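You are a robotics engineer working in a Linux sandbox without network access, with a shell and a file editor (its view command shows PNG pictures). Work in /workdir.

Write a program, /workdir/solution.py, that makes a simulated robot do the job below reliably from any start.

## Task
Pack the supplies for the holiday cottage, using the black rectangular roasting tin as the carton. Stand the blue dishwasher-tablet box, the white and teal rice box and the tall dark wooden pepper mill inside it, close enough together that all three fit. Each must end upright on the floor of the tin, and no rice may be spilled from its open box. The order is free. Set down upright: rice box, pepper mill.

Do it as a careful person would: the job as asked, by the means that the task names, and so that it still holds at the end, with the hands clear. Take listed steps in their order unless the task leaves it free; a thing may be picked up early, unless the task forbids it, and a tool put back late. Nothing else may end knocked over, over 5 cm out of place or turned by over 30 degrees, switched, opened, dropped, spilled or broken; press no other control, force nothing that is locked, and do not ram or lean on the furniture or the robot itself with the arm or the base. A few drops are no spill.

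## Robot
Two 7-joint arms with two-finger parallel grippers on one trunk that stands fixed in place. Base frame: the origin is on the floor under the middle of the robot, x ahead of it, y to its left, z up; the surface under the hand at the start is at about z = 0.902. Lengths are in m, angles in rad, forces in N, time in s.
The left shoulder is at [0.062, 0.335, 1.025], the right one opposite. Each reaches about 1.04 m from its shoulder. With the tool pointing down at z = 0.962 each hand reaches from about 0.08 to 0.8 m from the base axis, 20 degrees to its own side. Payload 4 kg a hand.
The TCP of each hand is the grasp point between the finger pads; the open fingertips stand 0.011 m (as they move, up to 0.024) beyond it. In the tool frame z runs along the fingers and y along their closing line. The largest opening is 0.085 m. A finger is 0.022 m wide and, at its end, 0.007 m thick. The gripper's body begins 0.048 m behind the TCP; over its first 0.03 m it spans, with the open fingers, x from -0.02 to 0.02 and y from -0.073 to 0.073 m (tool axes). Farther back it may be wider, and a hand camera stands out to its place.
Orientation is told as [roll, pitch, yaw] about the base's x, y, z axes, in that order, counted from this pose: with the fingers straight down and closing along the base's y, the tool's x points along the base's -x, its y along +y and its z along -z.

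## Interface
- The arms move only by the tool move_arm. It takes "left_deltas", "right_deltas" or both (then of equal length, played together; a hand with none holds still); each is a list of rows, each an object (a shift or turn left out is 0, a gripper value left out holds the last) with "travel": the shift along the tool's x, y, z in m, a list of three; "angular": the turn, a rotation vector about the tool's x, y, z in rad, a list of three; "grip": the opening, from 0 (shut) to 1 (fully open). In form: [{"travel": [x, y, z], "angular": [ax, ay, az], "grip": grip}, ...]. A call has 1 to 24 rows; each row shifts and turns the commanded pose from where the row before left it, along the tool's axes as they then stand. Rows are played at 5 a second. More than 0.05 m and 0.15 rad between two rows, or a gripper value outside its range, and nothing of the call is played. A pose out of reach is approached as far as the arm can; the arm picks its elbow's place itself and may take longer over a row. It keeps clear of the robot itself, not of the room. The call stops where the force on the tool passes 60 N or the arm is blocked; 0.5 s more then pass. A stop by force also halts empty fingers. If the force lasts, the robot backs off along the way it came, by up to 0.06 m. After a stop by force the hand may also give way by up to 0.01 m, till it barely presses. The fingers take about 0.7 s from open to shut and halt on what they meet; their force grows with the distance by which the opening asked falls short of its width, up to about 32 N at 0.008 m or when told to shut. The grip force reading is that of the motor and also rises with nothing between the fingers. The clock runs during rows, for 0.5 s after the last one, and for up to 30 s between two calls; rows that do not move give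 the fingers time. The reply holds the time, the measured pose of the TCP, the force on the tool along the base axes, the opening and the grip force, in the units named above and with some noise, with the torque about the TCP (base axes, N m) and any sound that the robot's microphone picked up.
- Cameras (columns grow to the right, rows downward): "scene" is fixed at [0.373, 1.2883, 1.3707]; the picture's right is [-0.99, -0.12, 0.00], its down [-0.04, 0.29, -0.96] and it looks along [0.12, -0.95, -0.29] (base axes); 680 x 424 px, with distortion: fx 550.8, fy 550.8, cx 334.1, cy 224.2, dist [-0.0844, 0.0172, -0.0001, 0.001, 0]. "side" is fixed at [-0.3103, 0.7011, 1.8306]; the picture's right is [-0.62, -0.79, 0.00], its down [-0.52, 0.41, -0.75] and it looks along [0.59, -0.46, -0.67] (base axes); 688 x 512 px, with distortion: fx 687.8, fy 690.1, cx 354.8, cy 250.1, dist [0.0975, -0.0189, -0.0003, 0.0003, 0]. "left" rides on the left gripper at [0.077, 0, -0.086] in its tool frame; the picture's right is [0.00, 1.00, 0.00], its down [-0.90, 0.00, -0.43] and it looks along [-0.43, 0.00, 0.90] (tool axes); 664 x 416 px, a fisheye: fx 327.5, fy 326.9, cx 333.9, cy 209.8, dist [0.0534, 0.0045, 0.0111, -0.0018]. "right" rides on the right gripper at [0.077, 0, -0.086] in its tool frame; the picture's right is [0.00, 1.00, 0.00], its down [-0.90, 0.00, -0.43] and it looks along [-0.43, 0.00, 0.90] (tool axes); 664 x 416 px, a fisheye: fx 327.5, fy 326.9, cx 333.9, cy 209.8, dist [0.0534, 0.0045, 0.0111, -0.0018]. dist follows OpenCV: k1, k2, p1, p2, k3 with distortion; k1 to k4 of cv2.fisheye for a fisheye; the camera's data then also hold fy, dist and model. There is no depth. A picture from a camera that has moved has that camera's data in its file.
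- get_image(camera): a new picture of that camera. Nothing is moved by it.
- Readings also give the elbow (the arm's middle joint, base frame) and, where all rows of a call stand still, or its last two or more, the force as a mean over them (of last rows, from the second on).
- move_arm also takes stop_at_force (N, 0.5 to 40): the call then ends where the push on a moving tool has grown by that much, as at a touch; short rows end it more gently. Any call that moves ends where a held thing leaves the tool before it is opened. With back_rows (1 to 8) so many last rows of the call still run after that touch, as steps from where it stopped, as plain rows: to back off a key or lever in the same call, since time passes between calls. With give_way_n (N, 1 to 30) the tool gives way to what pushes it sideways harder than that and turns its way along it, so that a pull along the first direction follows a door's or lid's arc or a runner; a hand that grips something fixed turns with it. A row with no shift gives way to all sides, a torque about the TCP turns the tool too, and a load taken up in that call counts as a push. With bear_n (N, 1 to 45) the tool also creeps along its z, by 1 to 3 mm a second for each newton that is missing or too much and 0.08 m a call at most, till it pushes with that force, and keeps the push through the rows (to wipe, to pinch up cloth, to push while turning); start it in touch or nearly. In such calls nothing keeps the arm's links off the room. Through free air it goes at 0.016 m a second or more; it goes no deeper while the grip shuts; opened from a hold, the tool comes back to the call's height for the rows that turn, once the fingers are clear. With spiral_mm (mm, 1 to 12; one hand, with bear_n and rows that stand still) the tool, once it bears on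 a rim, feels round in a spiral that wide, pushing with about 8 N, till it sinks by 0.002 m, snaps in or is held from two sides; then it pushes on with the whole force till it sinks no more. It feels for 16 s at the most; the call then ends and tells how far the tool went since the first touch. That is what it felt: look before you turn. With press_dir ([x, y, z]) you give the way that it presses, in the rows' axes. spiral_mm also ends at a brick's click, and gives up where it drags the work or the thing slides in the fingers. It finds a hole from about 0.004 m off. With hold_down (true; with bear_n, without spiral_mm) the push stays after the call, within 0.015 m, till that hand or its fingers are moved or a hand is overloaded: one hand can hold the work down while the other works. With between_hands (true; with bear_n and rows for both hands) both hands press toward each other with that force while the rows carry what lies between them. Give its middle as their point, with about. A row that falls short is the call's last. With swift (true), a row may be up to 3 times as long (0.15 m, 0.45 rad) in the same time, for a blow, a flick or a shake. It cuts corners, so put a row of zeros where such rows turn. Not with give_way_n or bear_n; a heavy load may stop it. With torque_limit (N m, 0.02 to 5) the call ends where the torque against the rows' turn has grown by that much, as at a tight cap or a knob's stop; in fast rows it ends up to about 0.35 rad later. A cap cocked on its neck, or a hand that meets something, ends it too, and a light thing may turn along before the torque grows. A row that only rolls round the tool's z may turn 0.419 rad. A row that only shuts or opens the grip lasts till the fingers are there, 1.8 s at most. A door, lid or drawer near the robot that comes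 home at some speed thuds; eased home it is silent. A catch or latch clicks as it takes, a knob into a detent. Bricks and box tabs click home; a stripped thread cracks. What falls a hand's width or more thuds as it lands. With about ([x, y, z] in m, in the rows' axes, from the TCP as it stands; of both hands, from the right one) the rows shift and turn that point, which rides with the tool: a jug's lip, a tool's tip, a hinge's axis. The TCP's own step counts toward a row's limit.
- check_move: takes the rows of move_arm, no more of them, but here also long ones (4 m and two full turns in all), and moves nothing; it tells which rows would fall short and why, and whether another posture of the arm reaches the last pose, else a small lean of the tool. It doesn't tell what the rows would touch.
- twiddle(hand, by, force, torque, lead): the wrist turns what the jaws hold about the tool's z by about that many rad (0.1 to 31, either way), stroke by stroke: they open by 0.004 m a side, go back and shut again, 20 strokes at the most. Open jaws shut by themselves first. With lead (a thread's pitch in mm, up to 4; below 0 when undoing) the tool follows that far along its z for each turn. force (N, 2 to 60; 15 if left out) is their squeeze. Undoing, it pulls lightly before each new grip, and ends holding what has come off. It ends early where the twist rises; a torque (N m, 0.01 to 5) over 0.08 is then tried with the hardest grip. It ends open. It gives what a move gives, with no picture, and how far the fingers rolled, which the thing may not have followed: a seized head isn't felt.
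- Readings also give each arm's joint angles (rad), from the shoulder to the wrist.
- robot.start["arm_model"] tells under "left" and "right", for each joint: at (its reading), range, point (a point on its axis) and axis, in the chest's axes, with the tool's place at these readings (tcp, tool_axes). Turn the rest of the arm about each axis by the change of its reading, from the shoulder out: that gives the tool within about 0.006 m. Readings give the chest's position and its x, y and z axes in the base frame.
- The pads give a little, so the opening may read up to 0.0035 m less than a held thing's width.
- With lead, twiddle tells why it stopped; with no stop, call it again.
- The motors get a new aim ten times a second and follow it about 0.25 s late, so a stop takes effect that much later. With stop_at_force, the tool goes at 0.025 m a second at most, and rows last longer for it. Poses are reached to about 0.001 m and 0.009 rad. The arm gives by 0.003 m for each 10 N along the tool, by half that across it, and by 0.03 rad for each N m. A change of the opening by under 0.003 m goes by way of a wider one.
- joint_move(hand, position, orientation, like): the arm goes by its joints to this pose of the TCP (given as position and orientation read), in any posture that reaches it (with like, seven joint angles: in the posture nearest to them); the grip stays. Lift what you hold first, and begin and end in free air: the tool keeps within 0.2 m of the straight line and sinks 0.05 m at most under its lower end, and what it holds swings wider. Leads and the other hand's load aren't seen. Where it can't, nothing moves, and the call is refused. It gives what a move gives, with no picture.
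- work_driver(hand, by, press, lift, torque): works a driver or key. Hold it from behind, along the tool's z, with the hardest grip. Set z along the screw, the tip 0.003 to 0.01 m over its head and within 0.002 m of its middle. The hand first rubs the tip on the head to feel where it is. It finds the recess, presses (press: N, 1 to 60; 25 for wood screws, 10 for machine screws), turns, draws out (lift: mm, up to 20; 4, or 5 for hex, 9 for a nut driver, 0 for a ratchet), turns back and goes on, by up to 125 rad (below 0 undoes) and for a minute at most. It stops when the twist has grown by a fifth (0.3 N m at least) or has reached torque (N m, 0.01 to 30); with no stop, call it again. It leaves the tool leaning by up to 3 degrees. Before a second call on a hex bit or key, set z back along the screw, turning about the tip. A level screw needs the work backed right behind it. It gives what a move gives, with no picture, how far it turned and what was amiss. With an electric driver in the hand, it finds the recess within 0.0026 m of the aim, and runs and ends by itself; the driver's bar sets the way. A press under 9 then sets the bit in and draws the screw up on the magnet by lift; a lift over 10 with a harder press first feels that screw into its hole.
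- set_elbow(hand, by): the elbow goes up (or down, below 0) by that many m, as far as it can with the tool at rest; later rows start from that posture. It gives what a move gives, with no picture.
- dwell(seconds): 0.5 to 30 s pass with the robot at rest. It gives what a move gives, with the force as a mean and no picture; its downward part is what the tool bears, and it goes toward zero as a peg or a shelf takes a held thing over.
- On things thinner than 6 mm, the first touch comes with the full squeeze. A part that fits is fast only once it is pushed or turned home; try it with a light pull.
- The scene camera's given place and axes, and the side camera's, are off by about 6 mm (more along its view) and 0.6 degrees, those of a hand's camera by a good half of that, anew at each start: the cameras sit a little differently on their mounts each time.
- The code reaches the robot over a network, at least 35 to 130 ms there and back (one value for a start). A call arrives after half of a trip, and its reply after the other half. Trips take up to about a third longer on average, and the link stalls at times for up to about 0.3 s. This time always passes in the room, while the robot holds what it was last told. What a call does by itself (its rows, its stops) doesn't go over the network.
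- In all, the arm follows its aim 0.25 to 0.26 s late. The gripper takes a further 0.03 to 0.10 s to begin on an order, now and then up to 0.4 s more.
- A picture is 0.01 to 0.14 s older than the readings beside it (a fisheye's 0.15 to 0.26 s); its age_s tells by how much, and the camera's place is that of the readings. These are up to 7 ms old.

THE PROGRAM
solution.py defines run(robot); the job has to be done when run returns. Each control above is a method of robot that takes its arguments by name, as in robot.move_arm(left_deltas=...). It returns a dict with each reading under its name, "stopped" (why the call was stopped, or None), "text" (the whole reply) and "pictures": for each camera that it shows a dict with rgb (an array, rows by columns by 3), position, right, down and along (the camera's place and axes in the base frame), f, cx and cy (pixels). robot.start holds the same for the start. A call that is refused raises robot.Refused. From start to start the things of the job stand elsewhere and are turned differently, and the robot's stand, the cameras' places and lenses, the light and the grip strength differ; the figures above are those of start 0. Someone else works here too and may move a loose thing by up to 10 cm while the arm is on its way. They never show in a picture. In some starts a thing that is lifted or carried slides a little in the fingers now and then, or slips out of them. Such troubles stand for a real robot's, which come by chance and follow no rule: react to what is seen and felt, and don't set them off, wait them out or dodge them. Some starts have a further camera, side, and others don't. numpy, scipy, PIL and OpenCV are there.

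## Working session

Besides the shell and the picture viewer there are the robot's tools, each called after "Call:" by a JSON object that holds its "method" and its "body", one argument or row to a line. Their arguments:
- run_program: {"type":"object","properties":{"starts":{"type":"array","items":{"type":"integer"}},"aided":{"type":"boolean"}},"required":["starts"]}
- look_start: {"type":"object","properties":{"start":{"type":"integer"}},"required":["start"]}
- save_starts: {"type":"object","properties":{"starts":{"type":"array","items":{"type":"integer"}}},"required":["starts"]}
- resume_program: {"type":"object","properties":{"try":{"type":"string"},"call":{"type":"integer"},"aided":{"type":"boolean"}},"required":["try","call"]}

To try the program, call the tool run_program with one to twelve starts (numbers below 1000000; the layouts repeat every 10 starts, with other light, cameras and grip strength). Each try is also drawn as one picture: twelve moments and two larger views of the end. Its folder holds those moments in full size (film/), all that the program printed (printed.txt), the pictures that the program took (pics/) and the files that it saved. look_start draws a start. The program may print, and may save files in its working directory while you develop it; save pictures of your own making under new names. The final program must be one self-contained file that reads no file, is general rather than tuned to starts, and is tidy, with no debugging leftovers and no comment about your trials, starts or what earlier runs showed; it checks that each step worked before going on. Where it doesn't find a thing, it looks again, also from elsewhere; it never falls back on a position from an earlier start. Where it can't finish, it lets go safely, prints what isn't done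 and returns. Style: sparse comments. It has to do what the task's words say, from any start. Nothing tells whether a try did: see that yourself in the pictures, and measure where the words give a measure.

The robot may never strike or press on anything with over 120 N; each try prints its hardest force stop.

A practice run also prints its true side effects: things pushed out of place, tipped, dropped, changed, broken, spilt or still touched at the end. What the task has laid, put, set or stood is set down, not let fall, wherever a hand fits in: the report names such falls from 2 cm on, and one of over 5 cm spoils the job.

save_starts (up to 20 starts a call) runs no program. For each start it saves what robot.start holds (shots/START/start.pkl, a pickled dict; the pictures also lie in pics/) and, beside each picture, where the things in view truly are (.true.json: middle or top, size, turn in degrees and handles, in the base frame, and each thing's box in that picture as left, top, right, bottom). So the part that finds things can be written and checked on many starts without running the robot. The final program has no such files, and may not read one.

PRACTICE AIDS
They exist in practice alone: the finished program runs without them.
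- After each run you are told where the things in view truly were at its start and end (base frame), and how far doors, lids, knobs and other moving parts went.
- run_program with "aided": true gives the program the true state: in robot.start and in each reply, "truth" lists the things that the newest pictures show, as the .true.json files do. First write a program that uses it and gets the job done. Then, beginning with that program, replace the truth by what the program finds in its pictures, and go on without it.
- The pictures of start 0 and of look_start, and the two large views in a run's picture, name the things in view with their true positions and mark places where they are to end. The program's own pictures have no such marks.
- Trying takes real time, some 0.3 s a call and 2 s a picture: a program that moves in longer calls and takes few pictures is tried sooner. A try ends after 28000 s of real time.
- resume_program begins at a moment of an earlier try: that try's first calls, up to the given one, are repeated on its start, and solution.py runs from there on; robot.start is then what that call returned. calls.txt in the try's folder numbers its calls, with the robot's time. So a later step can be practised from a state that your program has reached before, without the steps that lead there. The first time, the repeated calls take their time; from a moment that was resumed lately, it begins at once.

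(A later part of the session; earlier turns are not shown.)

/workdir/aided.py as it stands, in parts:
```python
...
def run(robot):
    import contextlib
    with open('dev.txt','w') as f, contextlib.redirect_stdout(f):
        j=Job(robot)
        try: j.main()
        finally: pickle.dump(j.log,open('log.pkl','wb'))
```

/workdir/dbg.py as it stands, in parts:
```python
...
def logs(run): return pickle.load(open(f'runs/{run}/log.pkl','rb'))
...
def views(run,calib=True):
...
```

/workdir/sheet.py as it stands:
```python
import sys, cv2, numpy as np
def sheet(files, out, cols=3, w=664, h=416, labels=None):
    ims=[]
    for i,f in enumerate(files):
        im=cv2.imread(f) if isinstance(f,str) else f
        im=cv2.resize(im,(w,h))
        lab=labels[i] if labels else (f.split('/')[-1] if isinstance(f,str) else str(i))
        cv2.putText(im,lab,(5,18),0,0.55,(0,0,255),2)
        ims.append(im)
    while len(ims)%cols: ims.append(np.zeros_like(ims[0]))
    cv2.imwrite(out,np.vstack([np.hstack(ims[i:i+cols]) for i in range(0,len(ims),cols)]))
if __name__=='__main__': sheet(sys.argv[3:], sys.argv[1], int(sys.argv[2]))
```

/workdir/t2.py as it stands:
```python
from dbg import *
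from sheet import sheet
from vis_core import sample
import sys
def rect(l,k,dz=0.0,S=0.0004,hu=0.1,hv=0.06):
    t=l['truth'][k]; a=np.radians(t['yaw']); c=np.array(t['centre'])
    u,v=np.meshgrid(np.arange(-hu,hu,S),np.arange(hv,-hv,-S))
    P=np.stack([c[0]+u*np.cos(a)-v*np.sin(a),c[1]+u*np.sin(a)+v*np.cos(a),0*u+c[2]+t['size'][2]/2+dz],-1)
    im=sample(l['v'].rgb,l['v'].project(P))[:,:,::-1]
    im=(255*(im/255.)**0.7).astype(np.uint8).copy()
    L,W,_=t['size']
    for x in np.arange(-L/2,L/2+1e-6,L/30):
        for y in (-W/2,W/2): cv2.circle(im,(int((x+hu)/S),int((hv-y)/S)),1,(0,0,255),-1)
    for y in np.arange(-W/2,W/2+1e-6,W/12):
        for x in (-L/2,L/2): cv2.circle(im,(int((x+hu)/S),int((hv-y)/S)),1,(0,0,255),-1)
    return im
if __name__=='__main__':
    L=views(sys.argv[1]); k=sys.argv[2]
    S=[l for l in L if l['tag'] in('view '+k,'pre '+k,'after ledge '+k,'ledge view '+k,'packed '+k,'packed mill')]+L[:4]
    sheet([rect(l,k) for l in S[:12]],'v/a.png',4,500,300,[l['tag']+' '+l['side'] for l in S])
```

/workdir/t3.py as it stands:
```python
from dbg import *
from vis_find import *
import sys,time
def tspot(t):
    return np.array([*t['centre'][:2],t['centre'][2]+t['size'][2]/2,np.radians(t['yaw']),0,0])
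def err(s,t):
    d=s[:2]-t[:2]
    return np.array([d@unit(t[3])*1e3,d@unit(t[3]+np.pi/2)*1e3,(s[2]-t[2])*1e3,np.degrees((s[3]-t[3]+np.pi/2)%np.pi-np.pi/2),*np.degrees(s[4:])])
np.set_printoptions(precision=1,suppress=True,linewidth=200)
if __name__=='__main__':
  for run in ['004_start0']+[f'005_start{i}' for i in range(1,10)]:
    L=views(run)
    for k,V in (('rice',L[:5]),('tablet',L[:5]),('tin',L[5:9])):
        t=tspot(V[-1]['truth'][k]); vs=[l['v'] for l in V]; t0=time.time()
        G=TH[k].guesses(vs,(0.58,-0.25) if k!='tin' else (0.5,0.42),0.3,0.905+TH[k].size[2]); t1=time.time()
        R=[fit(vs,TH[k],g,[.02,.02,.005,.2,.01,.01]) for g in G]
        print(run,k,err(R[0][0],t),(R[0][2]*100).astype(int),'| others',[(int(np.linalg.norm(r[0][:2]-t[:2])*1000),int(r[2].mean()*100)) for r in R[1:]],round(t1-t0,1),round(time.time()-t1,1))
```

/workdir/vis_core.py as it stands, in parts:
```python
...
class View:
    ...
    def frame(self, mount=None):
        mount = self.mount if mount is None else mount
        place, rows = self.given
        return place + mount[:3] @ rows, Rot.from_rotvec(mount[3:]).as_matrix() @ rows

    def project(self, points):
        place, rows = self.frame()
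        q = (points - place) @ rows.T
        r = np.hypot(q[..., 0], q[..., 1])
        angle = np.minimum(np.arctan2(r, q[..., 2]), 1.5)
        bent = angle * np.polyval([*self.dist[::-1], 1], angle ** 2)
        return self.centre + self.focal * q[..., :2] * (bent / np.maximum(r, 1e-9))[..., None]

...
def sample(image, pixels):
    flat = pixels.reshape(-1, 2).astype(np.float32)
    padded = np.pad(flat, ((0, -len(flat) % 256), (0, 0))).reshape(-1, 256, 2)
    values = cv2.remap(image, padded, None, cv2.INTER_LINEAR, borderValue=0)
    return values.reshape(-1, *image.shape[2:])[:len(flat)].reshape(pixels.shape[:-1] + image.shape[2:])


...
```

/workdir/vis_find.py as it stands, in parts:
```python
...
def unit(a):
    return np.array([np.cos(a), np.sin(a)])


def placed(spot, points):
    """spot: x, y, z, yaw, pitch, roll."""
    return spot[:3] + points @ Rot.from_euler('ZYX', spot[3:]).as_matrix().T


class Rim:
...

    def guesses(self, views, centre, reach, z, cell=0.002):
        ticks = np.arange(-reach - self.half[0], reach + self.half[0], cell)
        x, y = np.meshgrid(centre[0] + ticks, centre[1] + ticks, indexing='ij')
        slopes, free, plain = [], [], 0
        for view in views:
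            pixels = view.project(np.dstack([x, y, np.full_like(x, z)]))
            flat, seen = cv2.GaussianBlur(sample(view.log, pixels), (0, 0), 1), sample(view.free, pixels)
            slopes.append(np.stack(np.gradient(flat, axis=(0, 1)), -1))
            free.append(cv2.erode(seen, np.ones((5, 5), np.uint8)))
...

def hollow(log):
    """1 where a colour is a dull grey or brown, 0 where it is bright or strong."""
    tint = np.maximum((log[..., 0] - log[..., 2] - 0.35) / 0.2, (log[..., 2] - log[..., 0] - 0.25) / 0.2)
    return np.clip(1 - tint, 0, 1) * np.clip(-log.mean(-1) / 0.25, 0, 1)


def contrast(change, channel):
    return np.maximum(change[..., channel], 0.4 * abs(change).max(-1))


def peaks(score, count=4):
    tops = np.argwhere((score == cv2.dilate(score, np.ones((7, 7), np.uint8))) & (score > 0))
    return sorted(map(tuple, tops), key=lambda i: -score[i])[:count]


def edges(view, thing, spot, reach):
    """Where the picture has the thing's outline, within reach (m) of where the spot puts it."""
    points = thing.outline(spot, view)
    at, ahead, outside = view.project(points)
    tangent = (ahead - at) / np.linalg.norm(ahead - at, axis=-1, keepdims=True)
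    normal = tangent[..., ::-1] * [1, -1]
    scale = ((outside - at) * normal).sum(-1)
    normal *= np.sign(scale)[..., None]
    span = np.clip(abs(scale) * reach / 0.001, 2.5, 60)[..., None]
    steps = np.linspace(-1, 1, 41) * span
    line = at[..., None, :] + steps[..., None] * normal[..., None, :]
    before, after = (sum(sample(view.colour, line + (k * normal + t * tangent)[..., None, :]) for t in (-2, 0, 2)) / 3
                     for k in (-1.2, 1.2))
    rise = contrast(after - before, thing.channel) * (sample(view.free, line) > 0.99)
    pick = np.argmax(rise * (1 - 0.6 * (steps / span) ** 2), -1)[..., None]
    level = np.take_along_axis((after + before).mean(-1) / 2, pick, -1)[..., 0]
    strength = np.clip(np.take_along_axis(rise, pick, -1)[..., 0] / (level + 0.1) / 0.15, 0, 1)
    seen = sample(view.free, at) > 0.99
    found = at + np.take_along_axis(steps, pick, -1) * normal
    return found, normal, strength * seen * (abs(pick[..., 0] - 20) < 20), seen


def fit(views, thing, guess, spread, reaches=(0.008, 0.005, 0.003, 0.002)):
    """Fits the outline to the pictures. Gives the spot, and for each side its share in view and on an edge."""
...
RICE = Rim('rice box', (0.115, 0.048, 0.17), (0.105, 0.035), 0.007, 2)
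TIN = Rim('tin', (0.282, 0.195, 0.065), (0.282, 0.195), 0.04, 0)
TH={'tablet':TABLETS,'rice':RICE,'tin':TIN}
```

```bash
kill -- -$(cat /tmp/bash_jobs.1000/5bd4f645ede5/pid); cd /workdir && python - <<'E'
import re
s=open('vis_find.py').read()
a=s.index("    def guesses("); b=s.index("def hollow")
s=s[:a]+'''    def guesses(self, views, centre, reach, z, cell=0.0025):
        ticks = np.arange(-reach - self.half[0], reach + self.half[0], cell, dtype=np.float32)
        x, y = np.meshgrid(centre[0] + ticks, centre[1] + ticks, indexing='ij')
        angles = np.radians(np.arange(0, 360, 5))
        edge, plain, total = np.full((len(angles), *x.shape), 0.05, np.float32), np.zeros_like(x), 0.2
        for view in views:
            pixels = view.project(np.dstack([x, y, np.full_like(x, z)]))
            flat = np.moveaxis(cv2.GaussianBlur(sample(view.log, pixels), (0, 0), 0.8), -1, 0).copy()
            seen = cv2.erode(sample(view.free, pixels), np.ones((5, 5), np.uint8))
            dx, dy = np.gradient(flat, axis=(1, 2))
            for layer, (c, s) in zip(edge, unit(angles).T.astype(np.float32)):
                rise = contrast(c * dx + s * dy, self.channel) - abs(c * dy[self.channel] - s * dx[self.channel])
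                layer += seen * np.clip(rise / 0.12, 0, 1)
            plain, total = plain + seen * hollow(flat), total + seen
        edge, plain = edge / total, plain / total

        def mean(image, yaw, points):
            steps = np.round(placed(np.array([0, 0, 0, yaw, 0, 0]), points)[:, :2] / cell).astype(int)
            return sum(np.roll(image, -step, (0, 1)) for step in steps) / len(steps)

        scores = []
        for i, yaw in enumerate(angles[:36]):
            sides = [0.1 + mean(edge[(i + 18 * k) % 72], yaw, points[::2]) for k, points in enumerate(self.points)]
            scores.append(np.prod(sides, 0) * mean(plain, yaw, 0.75 * self.points[:, ::7].reshape(-1, 3)) ** 4)
        best = np.max(scores, 0) * (np.hypot(x - centre[0], y - centre[1]) < reach)
        return [np.array([x[i], y[i], z, angles[np.argmax([s[i] for s in scores])], 0, 0]) for i in peaks(best)]


'''+s[b:]
s=s.replace("""    tint = np.maximum((log[..., 0] - log[..., 2] - 0.35) / 0.2, (log[..., 2] - log[..., 0] - 0.25) / 0.2)
    return np.clip(1 - tint, 0, 1) * np.clip(-log.mean(-1) / 0.25, 0, 1)""","""    tint = np.maximum((log[0] - log[2] - 0.35) / 0.2, (log[2] - log[0] - 0.25) / 0.2)
    return np.clip(1 - tint, 0, 1) * np.clip(-log.mean(0) / 0.25, 0, 1)""")
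s=s.replace("np.maximum(change[..., channel], 0.4 * abs(change).max(-1))","np.maximum(change[channel], 0.4 * abs(change).max(0))")
s=s.replace("contrast(after - before, thing.channel)","contrast(np.moveaxis(after - before, -1, 0), thing.channel)")
open('vis_find.py','w').write(s)
E
cat > t4.py <<'E'
from t3 import *
import cProfile,pstats
L=views('005_start1'); vs=[l['v'] for l in L[:5]]
def f():
    G=RICE.guesses(vs,(0.58,-0.25),0.3,1.075)
    print(G)
    print(fit(vs,RICE,G[0],[.02,.02,.005,.2,.01,.01]))
cProfile.run('f()','/tmp/p'); pstats.Stats('/tmp/p').sort_stats('cumtime').print_stats(14)
E
timeout 200 python t4.py | cut -c1-150
```

```text
[array([ 0.6, -0.3,  1.1,  2.9,  0. ,  0. ]), array([ 0.7, -0.2,  1.1,  1.6,  0. ,  0. ]), array([ 0.7, -0.3,  1.1,  1.8,  0. ,  0. ]), array([ 0.7, -
(array([ 0.6, -0.3,  1.1,  2.9, -0. , -0. ]), array([1., 1., 1., 1.]), array([1., 1., 1., 1.]))
Mon Dec 21 19:01:49 2026    /tmp/p

         156482 function calls (156365 primitive calls) in 1.265 seconds

   Ordered by: cumulative time
   List reduced from 366 to 14 due to restriction <14>

   ncalls  tottime  percall  cumtime  percall filename:lineno(function)
        1    0.000    0.000    1.266    1.266 {built-in method builtins.exec}
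        1    0.000    0.000    1.266    1.266 <string>:1(<module>)
        1    0.000    0.000    1.266    1.266 /workdir/t4.py:4(f)
        1    0.331    0.331    0.894    0.894 /workdir/vis_find.py:28(guesses)
        1    0.000    0.000    0.369    0.369 /workdir/vis_find.py:93(fit)
      161    0.003    0.000    0.276    0.002 /workdir/vis_find.py:104(<lambda>)
      162    0.006    0.000    0.269    0.002 /workdir/vis_find.py:99(misses)
      180    0.011    0.000    0.250    0.001 /workdir/vis_find.py:44(mean)
```

```bash
cd /workdir && timeout 500 python -u t3.py
```

```text
004_start0 rice [-1.5  1.6 -2.3 -0.4  0.2 -0.2] [100  95 100 100] | others [(133, 72), (154, 67), (185, 44)] 0.6 0.9
004_start0 tablet [ 2.5 -0.6 -1.8  0.3 -1.5  1.6] [100 100  83  91] | others [(63, 57), (51, 45), (30, 62)] 0.9 1.0
004_start0 tin [ 6.2 -3.2  4.  -0.1  1.7 -3.1] [ 83  78 100  94] | others [(25, 70), (29, 79), (22, 65)] 1.0 1.1
005_start1 rice [-0.4  0.9  5.1  0.1 -0.1 -1.3] [100  99  96 100] | others [(113, 62), (114, 49), (129, 58)] 0.7 1.2
005_start1 tablet [ 2.7 -0.4  3.4 -0.4  1.7  1.9] [100 100  88  91] | others [(14, 55), (317, 53), (328, 50)] 0.8 1.3
005_start1 tin [ 4.8  5.1  5.3 -0.1 -0.3 -2.2] [100  51 100 100] | others [(6, 88), (32, 70), (28, 71)] 1.3 1.8
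005_start2 rice [-0.8  0.4  0.8  0.  -0.8  0. ] [100 100  91 100] | others [(121, 65), (150, 63), (184, 48)] 0.6 1.5
005_start2 tablet [ 0.2 -0.8  0.4 -0.9  2.8  1.4] [ 98 100  98  85] | others [(91, 45), (90, 55), (56, 56)] 1.0 1.4
005_start2 tin [ 6.6 -5.5  5.4 -0.1  1.1 -0.9] [ 92  99 100  36] | others [(24, 71), (23, 71), (33, 74)] 1.2 1.2
005_start3 rice [-1.5  0.6  0.4 -0.1 -0.3 -0.4] [100 100  93  94] | others [(128, 61), (108, 65), (174, 47)] 1.0 1.7
005_start3 tablet [ 1.6 -0.5 -0.4  0.5  0.   2. ] [100 100  94  92] | others [(66, 62), (32, 61), (110, 55)] 1.1 1.1
005_start3 tin [ 6.6 -4.   4.1 -0.2  1.1 -2.5] [ 95 100 100  91] | others [(25, 71), (23, 72), (34, 76)] 1.5 1.3
005_start4 rice [-2.4 -0.2  0.2 -0.2 -0.2 -0.3] [100 100  99 100] | others [(136, 66), (127, 65), (116, 64)] 1.2 1.7
005_start4 tablet [ 2.9 -0.8 -0.   0.5 -0.8  1.2] [100 100  91  85] | others [(67, 55), (69, 53), (68, 55)] 1.2 1.6
005_start4 tin [ 6.4 -3.2  2.6 -0.   2.  -3.2] [ 88 100 100  96] | others [(31, 68), (23, 72), (28, 76)] 1.5 1.4
005_start5 rice [-0.2  1.2  0.5 -0.3  0.2  1. ] [ 98 100 100  90] | others [(141, 70), (147, 64), (108, 58)] 0.9 1.6
005_start5 tablet [ 3.1  0.1  1.2  0.4 -0.8 -0. ] [100  99  81  98] | others [(21, 58), (51, 70), (33, 60)] 1.0 1.5
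005_start5 tin [ 7.4 -2.   4.1 -0.1  1.5 -5.1] [87 69 88 96] | others [(25, 70), (23, 67), (20, 73)] 1.3 2.2
005_start6 rice [-1.4  0.2  0.6 -0.2 -0.5 -0.8] [100 100  98  99] | others [(95, 71), (78, 69), (111, 59)] 0.8 2.6
005_start6 tablet [ 1.6 -1.   0.7  0.5 -0.   1.3] [100  99  96  93] | others [(20, 63), (52, 45), (38, 59)] 1.0 1.9
005_start6 tin [ 7.9 -3.1  3.4  0.1  2.1 -3.5] [ 88  84 100  96] | others [(32, 69), (24, 69), (29, 75)] 1.6 1.2
005_start7 rice [-2.3 -0.  -1.8 -0.1 -0.5 -0. ] [100 100  94  97] | others [(145, 62), (142, 64), (175, 54)] 0.7 1.5
005_start7 tablet [ 3.2  0.3 -1.   0.1  1.3  1.1] [ 88  99 100  87] | others [(10, 64), (103, 58), (38, 62)] 0.9 1.5
005_start7 tin [ 6.3 -3.7  3.7 -0.5  1.3 -2.3] [90 94 92 67] | others [(7, 83), (29, 78), (22, 69)] 0.8 1.0
005_start8 rice [-1.5  0.4 -2.3 -0.1 -0.4  0.2] [100 100  96  96] | others [(138, 67), (164, 67), (122, 61)] 0.7 1.7
005_start8 tablet [ 2.9 -0.2 -1.3  0.1 -0.8  0. ] [100  99  96  99] | others [(68, 53), (48, 56), (140, 61)] 0.9 1.4
005_start8 tin [ 6.9 -4.9  5.1 -0.2  1.3 -2. ] [ 96 100 100  77] | others [(26, 73), (23, 73), (33, 74)] 1.1 1.6
005_start9 rice [-1.7  0.3 -0.4  0.1 -0.8  0.5] [100 100  89  97] | others [(147, 68), (138, 64), (178, 56)] 0.8 1.4
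005_start9 tablet [ 1.8 -1.9  0.9 -0.1 -1.5 -0.2] [100  97  94  99] | others [(331, 53), (147, 69), (18, 61)] 0.9 1.4
005_start9 tin [ 3.8 -6.3  4.8 -0.2 -0.2 -1.2] [100 100 100  34] | others [(25, 73), (29, 73), (25, 73)] 1.1 1.5
```

```bash
cd /workdir && cat > t5.py <<'E'
from t2 import *
ims=[];lab=[]
for run in ('005_start1','005_start7','004_start0'):
    L=views(run)
    for l in L[5:8]:
        l['truth']['tin']=dict(l['truth']['tin'],size=[0.282,0.195,0.065])
        ims.append(rect(l,'tin',S=0.0006,hu=0.192,hv=0.126)); lab.append(run)
sheet(ims,'v/a.png',3,640,420,lab)
E
python t5.py
```

```text
(no output)
```

View /workdir/v/a.png

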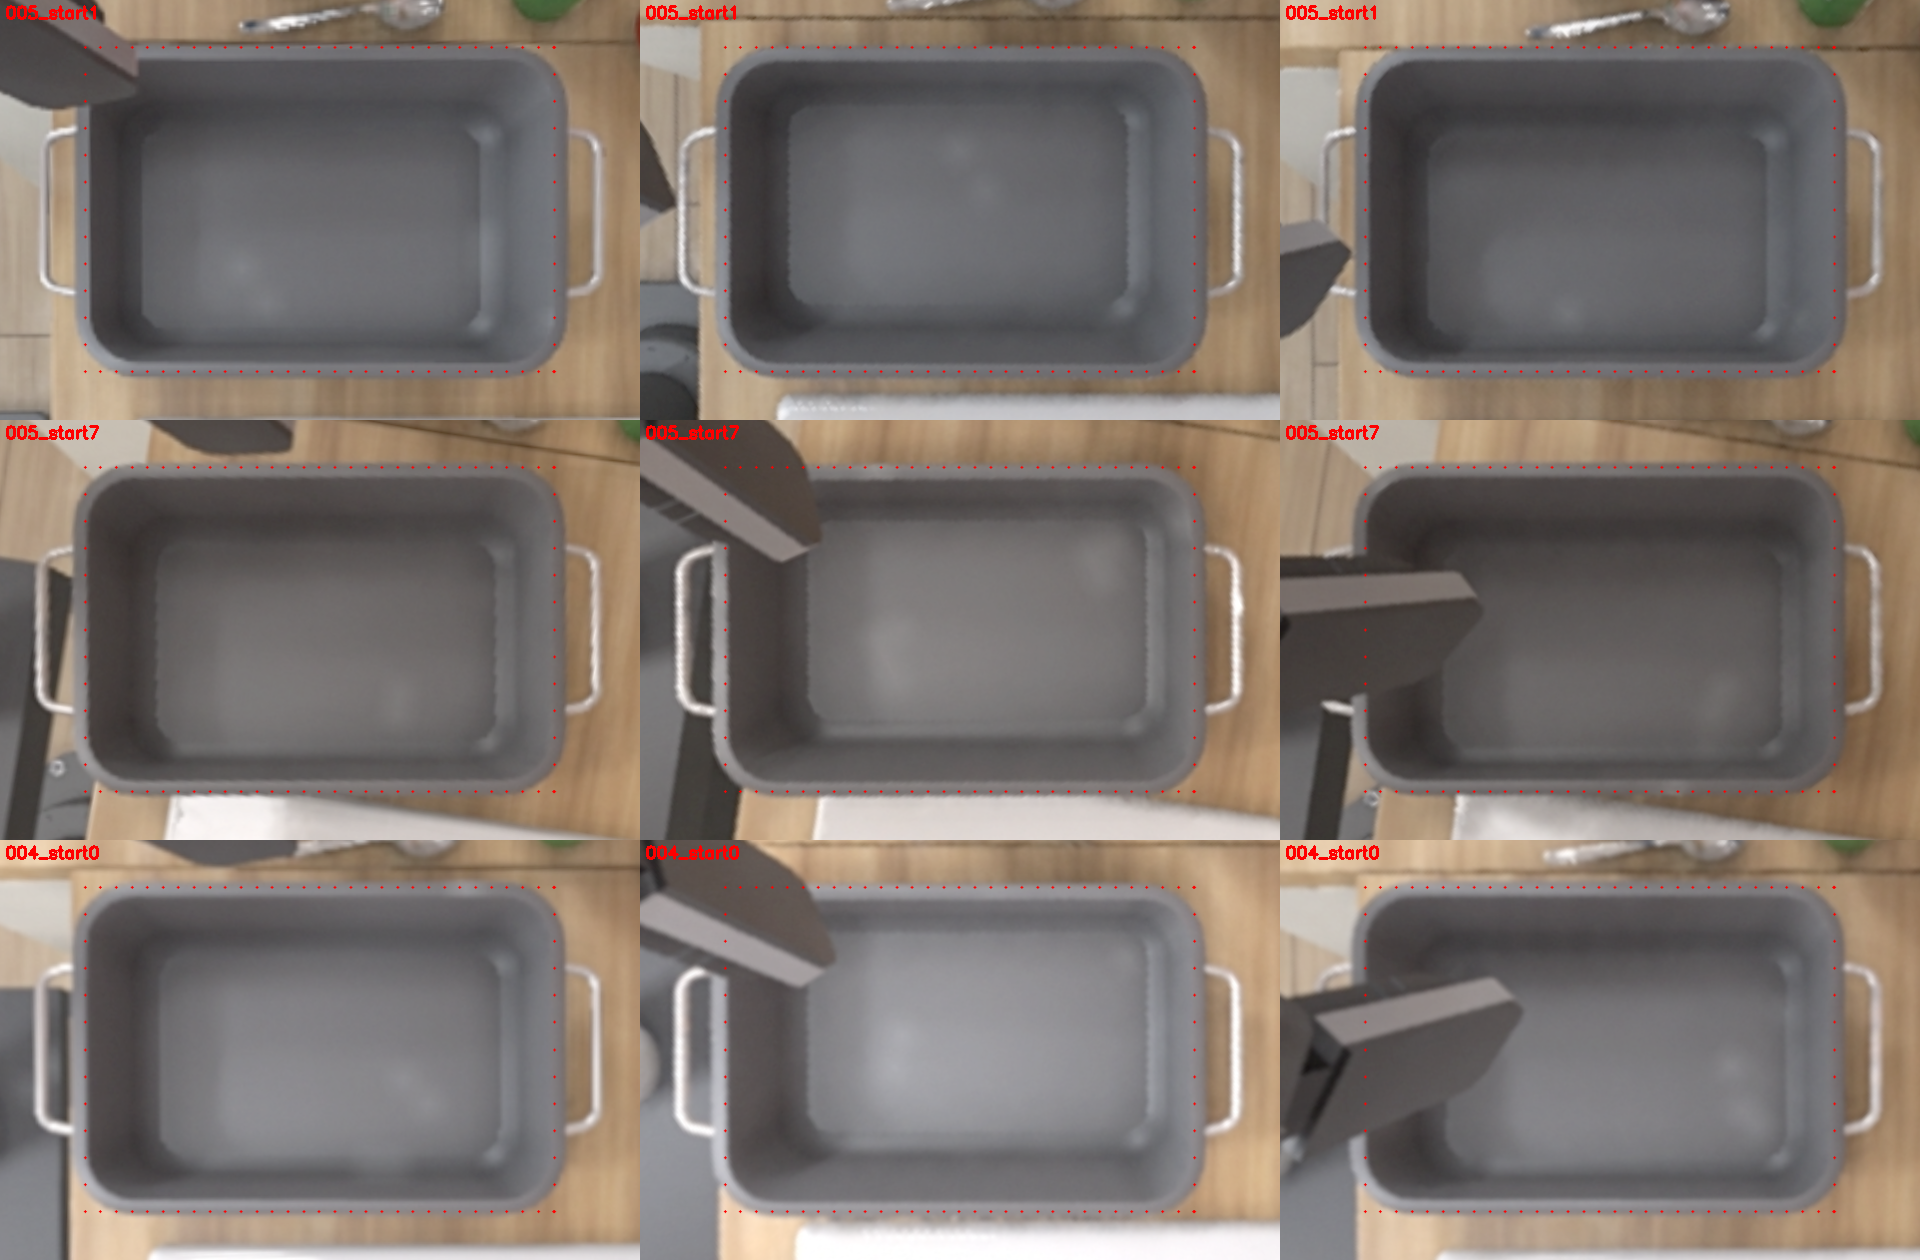

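```bash
cd /workdir && sed -i "s/TIN = Rim('tin', (0.282, 0.195, 0.065), (0.282, 0.195), 0.04, 0)/TIN = Rim('tin', (0.294, 0.2, 0.065), (0.294, 0.2), 0.045, 0)/" vis_find.py && cat > t6.py <<'E'
from t3 import *
D={k:[] for k in TH}
for run in ['004_start0']+[f'005_start{i}' for i in (1,2,3,4,8)]:
    L=views(run)
    for l in L:
        for k in TH:
            ok = l['side']=='left' and (l['tag'] in ('ledge view '+k,'view '+k,'pre '+k,'packed '+k,'packed mill','at '+k) if k!='tin' else l['tag'] in('survey','packed mill'))
            if not ok: continue
            t=tspot(l['truth'][k]); v=l['v']
            s,seen,on=fit([v],TH[k],t+[0,0,0,0,0,0],[.005,.005,.002,.02,.005,.005])
            at,n,w,_=edges(v,TH[k],s,0.002)
            D[k].append((v,t,at,n,w))
for k in TH:
    T=TH[k]
    for side in range(4):
        def res(p):
            P=T.points[side]+T.out[side]*p[0]+[0,0,p[1]]+np.linspace(-1,1,15)[:,None]*(T.out[side]*p[2]+[0,0,p[3]])
            return np.concatenate([w[side]*((v.project(placed(t,P))-at[side])*n[side]).sum(-1) for v,t,at,n,w in D[k]])
        r=least_squares(res,np.zeros(4),loss='soft_l1',x_scale=0.001)
        print(k,side,'out,dz,slope out,slope z (mm)',r.x*1000,'med res',np.median(abs(r.fun[r.fun!=0])).round(2))
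E
timeout 500 python -u t6.py
```

```text
tablet 0 out,dz,slope out,slope z (mm) [ 1.6  3.3 -0.1  0.5] med res 0.76
tablet 1 out,dz,slope out,slope z (mm) [-1.7  6.1  0.1 -1.9] med res 1.01
tablet 2 out,dz,slope out,slope z (mm) [-3.5  4.7 -0.1  0.3] med res 0.69
tablet 3 out,dz,slope out,slope z (mm) [ 0.1  5.5 -0.  -0.4] med res 0.9
rice 0 out,dz,slope out,slope z (mm) [-1.   2.3  0.1 -0.2] med res 0.7
rice 1 out,dz,slope out,slope z (mm) [-0.   4.  -0.2 -0.4] med res 0.59
rice 2 out,dz,slope out,slope z (mm) [ 0.3  3.1 -0.   0.3] med res 0.93
rice 3 out,dz,slope out,slope z (mm) [-0.7  2.4  0.  -0.2] med res 0.66
tin 0 out,dz,slope out,slope z (mm) [ 0.7  3.2  0.1 -0.2] med res 0.33
tin 1 out,dz,slope out,slope z (mm) [-0.8  4.3 -0.4  0.8] med res 0.39
tin 2 out,dz,slope out,slope z (mm) [ 2.2 -5.5 -3.6  9.2] med res 0.83
tin 3 out,dz,slope out,slope z (mm) [-1.1  7.8 -0.2  0.9] med res 0.64
```

```bash
cd /workdir && cat > t7.py <<'E'
from t3 import *
for run in ['004_start0']+[f'005_start{i}' for i in (1,2,3,4,8)]:
    L=views(run)
    print(run,{s:[l['v'].mount*1000 for l in L if l['side']==s][0] for s in ('left','right')})
    for k in TH:
        for side in ('left','right'):
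            tags=('ledge view '+k,'view '+k,'pre '+k) if k!='tin' else ('survey',)
            V=[l for l in L if l['side']==side and l['tag'] in tags]
            if k=='tin': V=V[:4]
            if k=='tin' and side=='right': continue
            V=[l for l in V if l['truth'][k]['centre']==V[0]['truth'][k]['centre']]
            t=tspot(V[0]['truth'][k])
            s,seen,on=fit([l['v'] for l in V],TH[k],t,[.005,.005,.005,.02,.005,.005])
            print('   ',k,side,err(s,t),(on*100).astype(int),'single z',[round(err(fit([l['v']],TH[k],t,[.005,.005,.005,.02,.005,.005])[0],t)[2],1).item() for l in V])
E
timeout 500 python -u t7.py
```

```text
004_start0 {'left': array([ 0.1,  2.8, -3.7, -1.7,  1.3,  3.4]), 'right': array([-5. ,  0.3, -6.2, -4.8,  2.4, -1.2])}
    tablet left [ 2.4  0.8  0.8 -0.3 -0.3  0. ] [100 100 100 100] single z [-0.7, 1.0, 0.8]
    tablet right [ 5.2 -0.2 -2.8 -0.1  0.2  0.1] [100 100 100  96] single z [-3.8, -2.3]
    rice left [-0.6  1.   2.4 -0.4 -0.2  0.1] [100 100 100  95] single z [-0.2, 1.5, 2.7]
    rice right [-2.3  1.1 -2.1 -0.2 -0.  -0. ] [100 100 100 100] single z [-3.6, -1.8]
    tin left [ 0.5  0.1 -1.4  0.2 -3.4 -0.5] [ 84  74 100  93] single z [-5.3, 0.8, 0.8, -0.0]
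005_start1 {'left': array([ 1.4,  3.5, -0.6, -4.2,  2.3, -2.3]), 'right': array([-2.4, -0.5, -1.5,  5.6,  0.8,  3.1])}
    tablet left [ 2.4 -1.4  1.7  0.1  0.3  0.1] [ 97 100  97  97] single z [-0.2, 1.2, 2.0]
    tablet right [ 3.4 -1.2  4.7  0.1 -0.1 -0.3] [ 88  97 100  96] single z [2.8, 4.4]
    rice left [-1.4  0.7  2.   0.1  0.1  0.1] [100 100 100  95] single z [-0.1, 1.5, 1.9]
    rice right [1.1 0.3 4.  0.2 0.3 0. ] [100 100 100 100] single z [3.2, 4.2]
    tin left [ 0.8 -1.2  2.6 -0.1  0.   0.1] [100  86 100  94] single z [4.2, 2.2, 2.1, 0.0]
005_start2 {'left': array([ 0.1,  3.6, -0.6,  2.6, -0.6,  0.2]), 'right': array([-4. ,  0.1,  3.3,  1.5, -1.1, -1.9])}
    tablet left [ 2.  -0.8  1.7 -0.   0.5  0.2] [100 100 100  97] single z [-0.2, 0.9, 2.4]
    tablet right [ 2.1 -1.2 -0.3 -0.1  0.2  0.1] [100  99 100 100] single z [-0.8, 0.5]
    rice left [-0.1  0.4  1.7  0.   0.8  0.1] [100 100 100  95] single z [-0.9, 1.2, 2.1]
    rice right [-1.1  0.1 -0.   0.1 -0.1 -0. ] [100  96 100 100] single z [-1.6, 0.3]
    tin left [ 1.1  0.4  2.7 -0.2 -0.3 -0.5] [92 79 97 95] single z [2.2, -3.0, 1.0, 0.2]
005_start3 {'left': array([ 2. ,  1.4,  9.1, -3.8,  4.9, -3.1]), 'right': array([-4.1,  3.7, -0.8, -0.6, -3.5, -2.6])}
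    tablet left [ 1.3 -0.5  1.3  0.3  0.1  0.1] [100 100 100  95] single z [0.1, 1.0, 2.1]
    tablet right [ 0.1 -1.  -0.2  0.1 -1.1  0. ] [100 100 100  93] single z [-3.9, -0.4]
    rice left [-1.6  0.6  2.1 -0.2  0.2  0.1] [100 100 100  97] single z [-0.6, 0.9, 2.5]
    rice right [-2.2  0.7 -0.5 -0.1 -0.5  0. ] [100  96 100  96] single z [-1.3, -0.5]
    tin left [ 0.7  0.6  2.2 -0.  -0.2 -0.5] [95 82 94 96] single z [1.7, -5.2, 0.7, 0.2]
005_start4 {'left': array([ 3.4, -3.3, -3.6, -5.7,  9.4,  2. ]), 'right': array([ 1.5,  2.2, -4.3, -0.9, -0.2,  1.8])}
    tablet left [ 3.1 -0.6  1.8 -0.1  0.1  0. ] [100 100 100  95] single z [-0.6, 1.5, 3.1]
    tablet right [ 3.6 -0.6 -0.1  0.1  1.   0.2] [ 98 100 100  88] single z [-2.0, -0.3]
    rice left [-0.8 -0.8  2.5  0.2 -0.   0. ] [100 100 100  95] single z [-0.1, 1.5, 2.5]
    rice right [-2.2  0.1 -0.9 -0.1 -0.2  0. ] [100  96 100 100] single z [-1.0, -0.8]
    tin left [ 0.2 -0.2  2.6 -0.1  0.   0. ] [88 82 99 96] single z [2.8, -0.9, 2.3, 0.0]
005_start8 {'left': array([ 1.1,  0.5, -6.2,  8.2, -1.8,  2.3]), 'right': array([-0.6,  2. , -3.9, -6.9, -2.1,  5.4])}
    tablet left [ 2.7 -1.4  0.4  0.3  2.5  0.1] [100 100 100  97] single z [-0.7, 0.9, 0.8]
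    tablet right [ 1.  -0.9 -2.   0.1 -0.1 -0. ] [ 96 100 100  96] single z [-3.5, -1.6]
    rice left [-0.2  0.3  0.9  0.2  1.9  0. ] [100 100 100  95] single z [-1.1, 1.2, 0.4]
    rice right [-2.4  0.2 -3.  -0.  -0.5  0. ] [100 100 100 100] single z [-3.5, -3.1]
    tin left [ 1.1  0.1  2.9 -0.2 -0.1 -0.4] [96 82 98 98] single z [2.8, 3.7, 1.3, -0.0]
```

```bash
cd /workdir && cat > t8.py <<'E'
from t3 import *
from sheet import sheet
ims=[];lab=[]
for run,tags in (('005_start7',('at rice','lifted rice','carried rice')),('005_start9',('at rice','lifted rice','carried rice')),('005_start8',('at tablet','lifted tablet','beside tablet'))):
    L=logs(run); print(run,[(l['tag'],round(l['opening'],3)) for l in L if l['tag'].split()[0] in('lifted','lost')])
    for t in tags:
        l=[l for l in L if l['tag']==t][0]; ims.append(l['pic']['rgb'][:,:,::-1].copy()); lab.append(f"{run} {t} {l['opening']}")
sheet(ims,'v/a.png',3,labels=lab)
E
python t8.py
```

```text
005_start7 [('lifted rice', 0.042)]
005_start9 [('lifted rice', 0.038)]
005_start8 [('lifted rice', 0.045), ('lifted rice', 0.044), ('lifted tablet', 0.003), ('lost scene', 0.085), ('lost', 0.085), ('lifted tablet', 0.069), ('lifted tablet', 0.069), ('lifted mill', 0.044)]
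```

View /workdir/v/a.png

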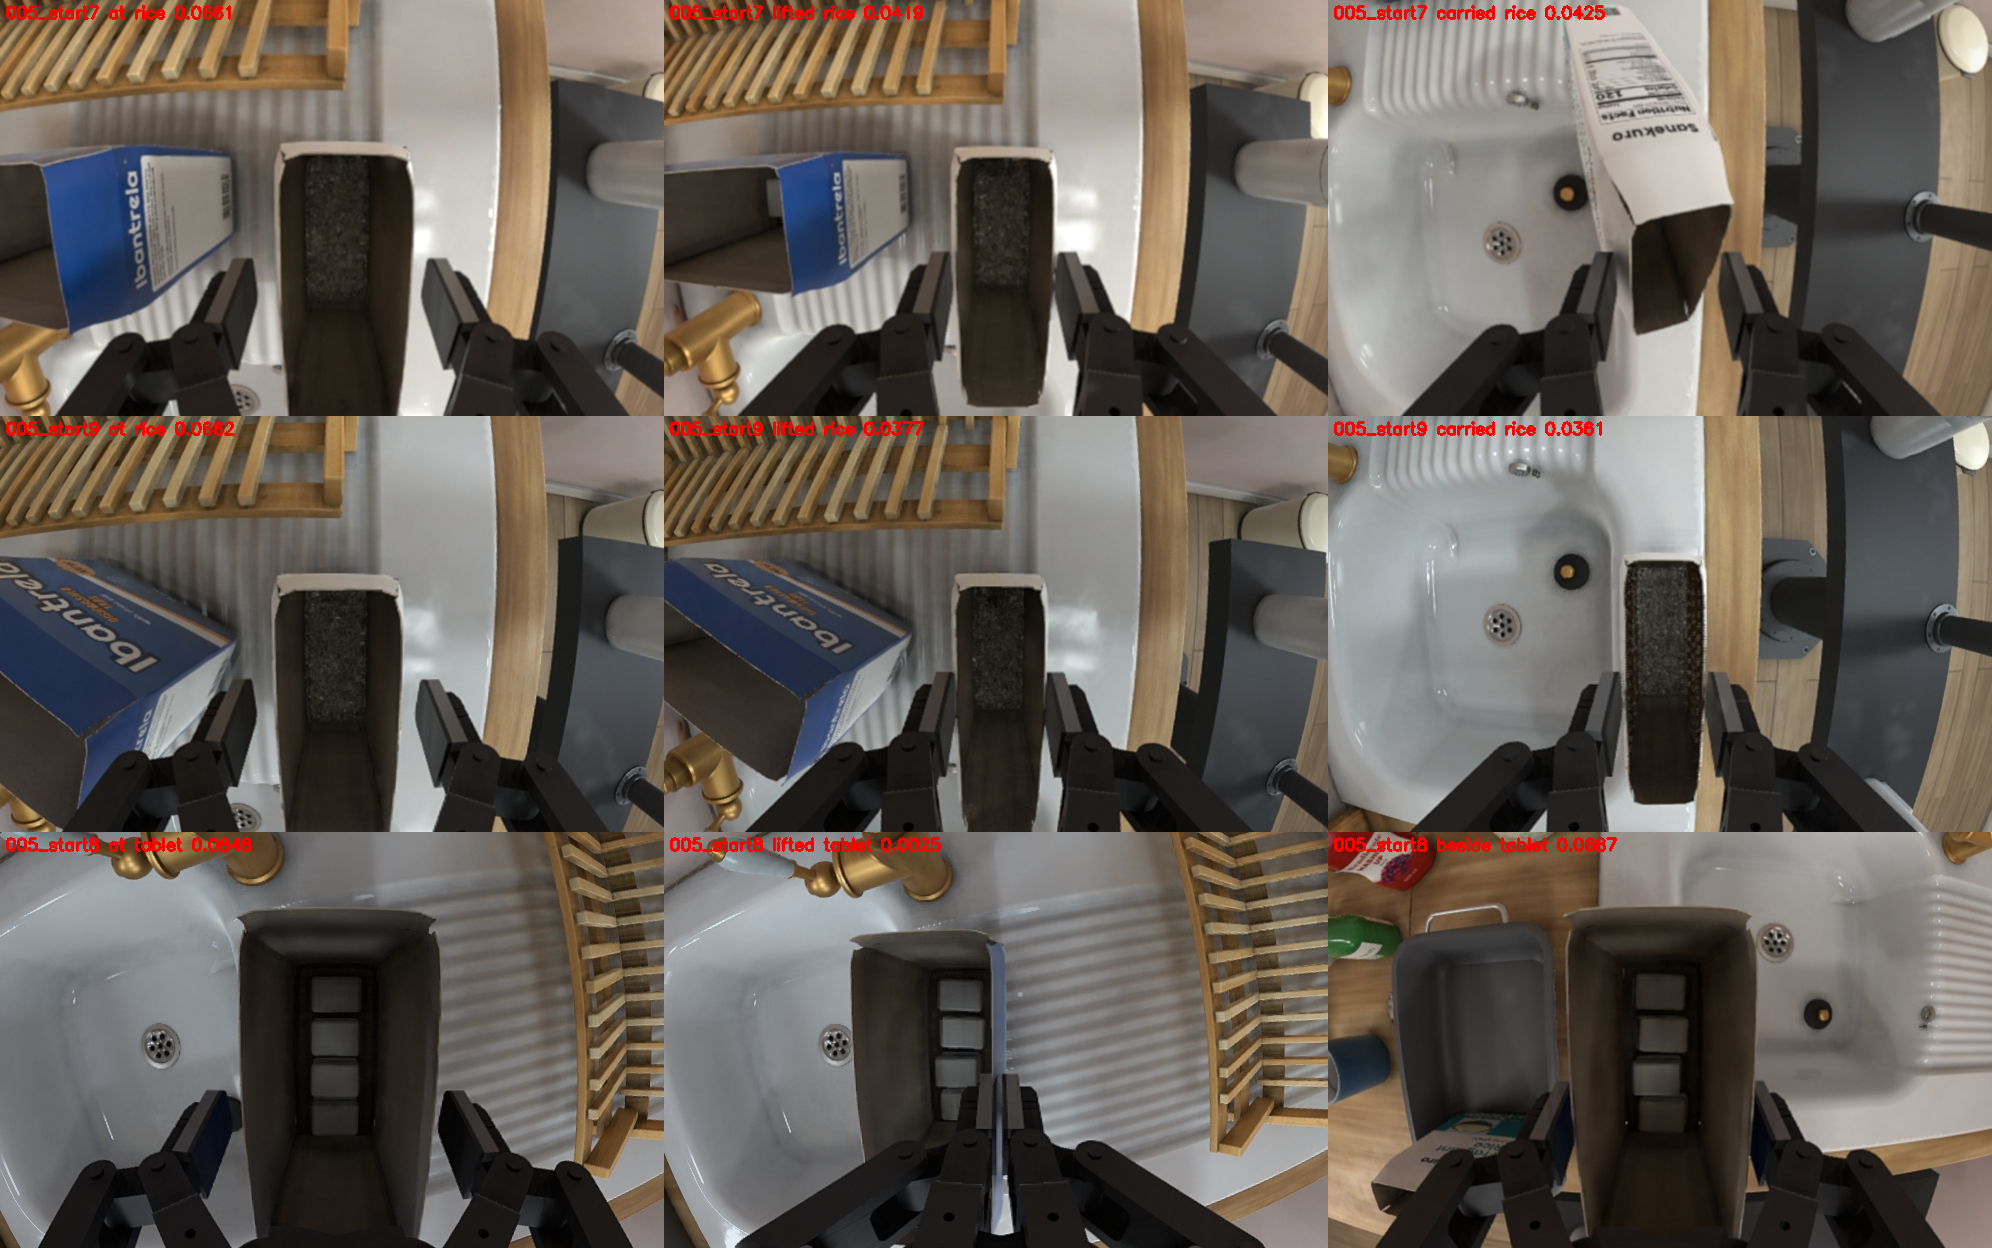

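```bash
cd /workdir && cat > t9.py <<'E'
from t3 import *
from sheet import sheet
def vrect(l,S=0.0005):
    t=l['truth']['mill']; c=np.array(t['centre']); c[2]-=t['size'][2]/2; v=l['v']; d=c-v.frame()[0]; s=np.array([d[1],-d[0],0]); s/=np.linalg.norm(s)
    u,z=np.meshgrid(np.arange(-0.05,0.05,S),np.arange(0.26,-0.04,-S))
    im=sample(v.rgb,v.project(c+u[...,None]*s+z[...,None]*[0,0,1]))[:,:,::-1]
    im=(255*(im/255.)**0.6).astype(np.uint8).copy()
    for zz in np.arange(0,0.25,0.02):
        y=int((0.26-zz)/S); cv2.line(im,(0,y),(12,y),(0,0,255)); 
        for x in (-0.02,0,0.02): cv2.circle(im,(int((x+0.05)/S),y),1,(0,255,0),-1)
    return im
if __name__=='__main__':
    ims=[];lab=[]
    for run in ('005_start1','004_start0'):
        L=views(run)
        for l in [L[6],L[8]]+[l for l in L if 'mill' in l['tag'] and not 'put' in l['tag']and not 'rel' in l['tag']]:
            ims.append(vrect(l)); lab.append(l['tag'])
    sheet(ims,'v/a.png',10,200,600,lab)
    L=views('005_start1'); S=[l for l in L if 'mill' in l['tag']]
    sheet([l['pic']['rgb'][:,:,::-1].copy() for l in S[:6]+S[7:]],'v/b.png',3,labels=[l['tag'] for l in S[:6]+S[7:]])
E
python t9.py
```

```text
(no output)
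```

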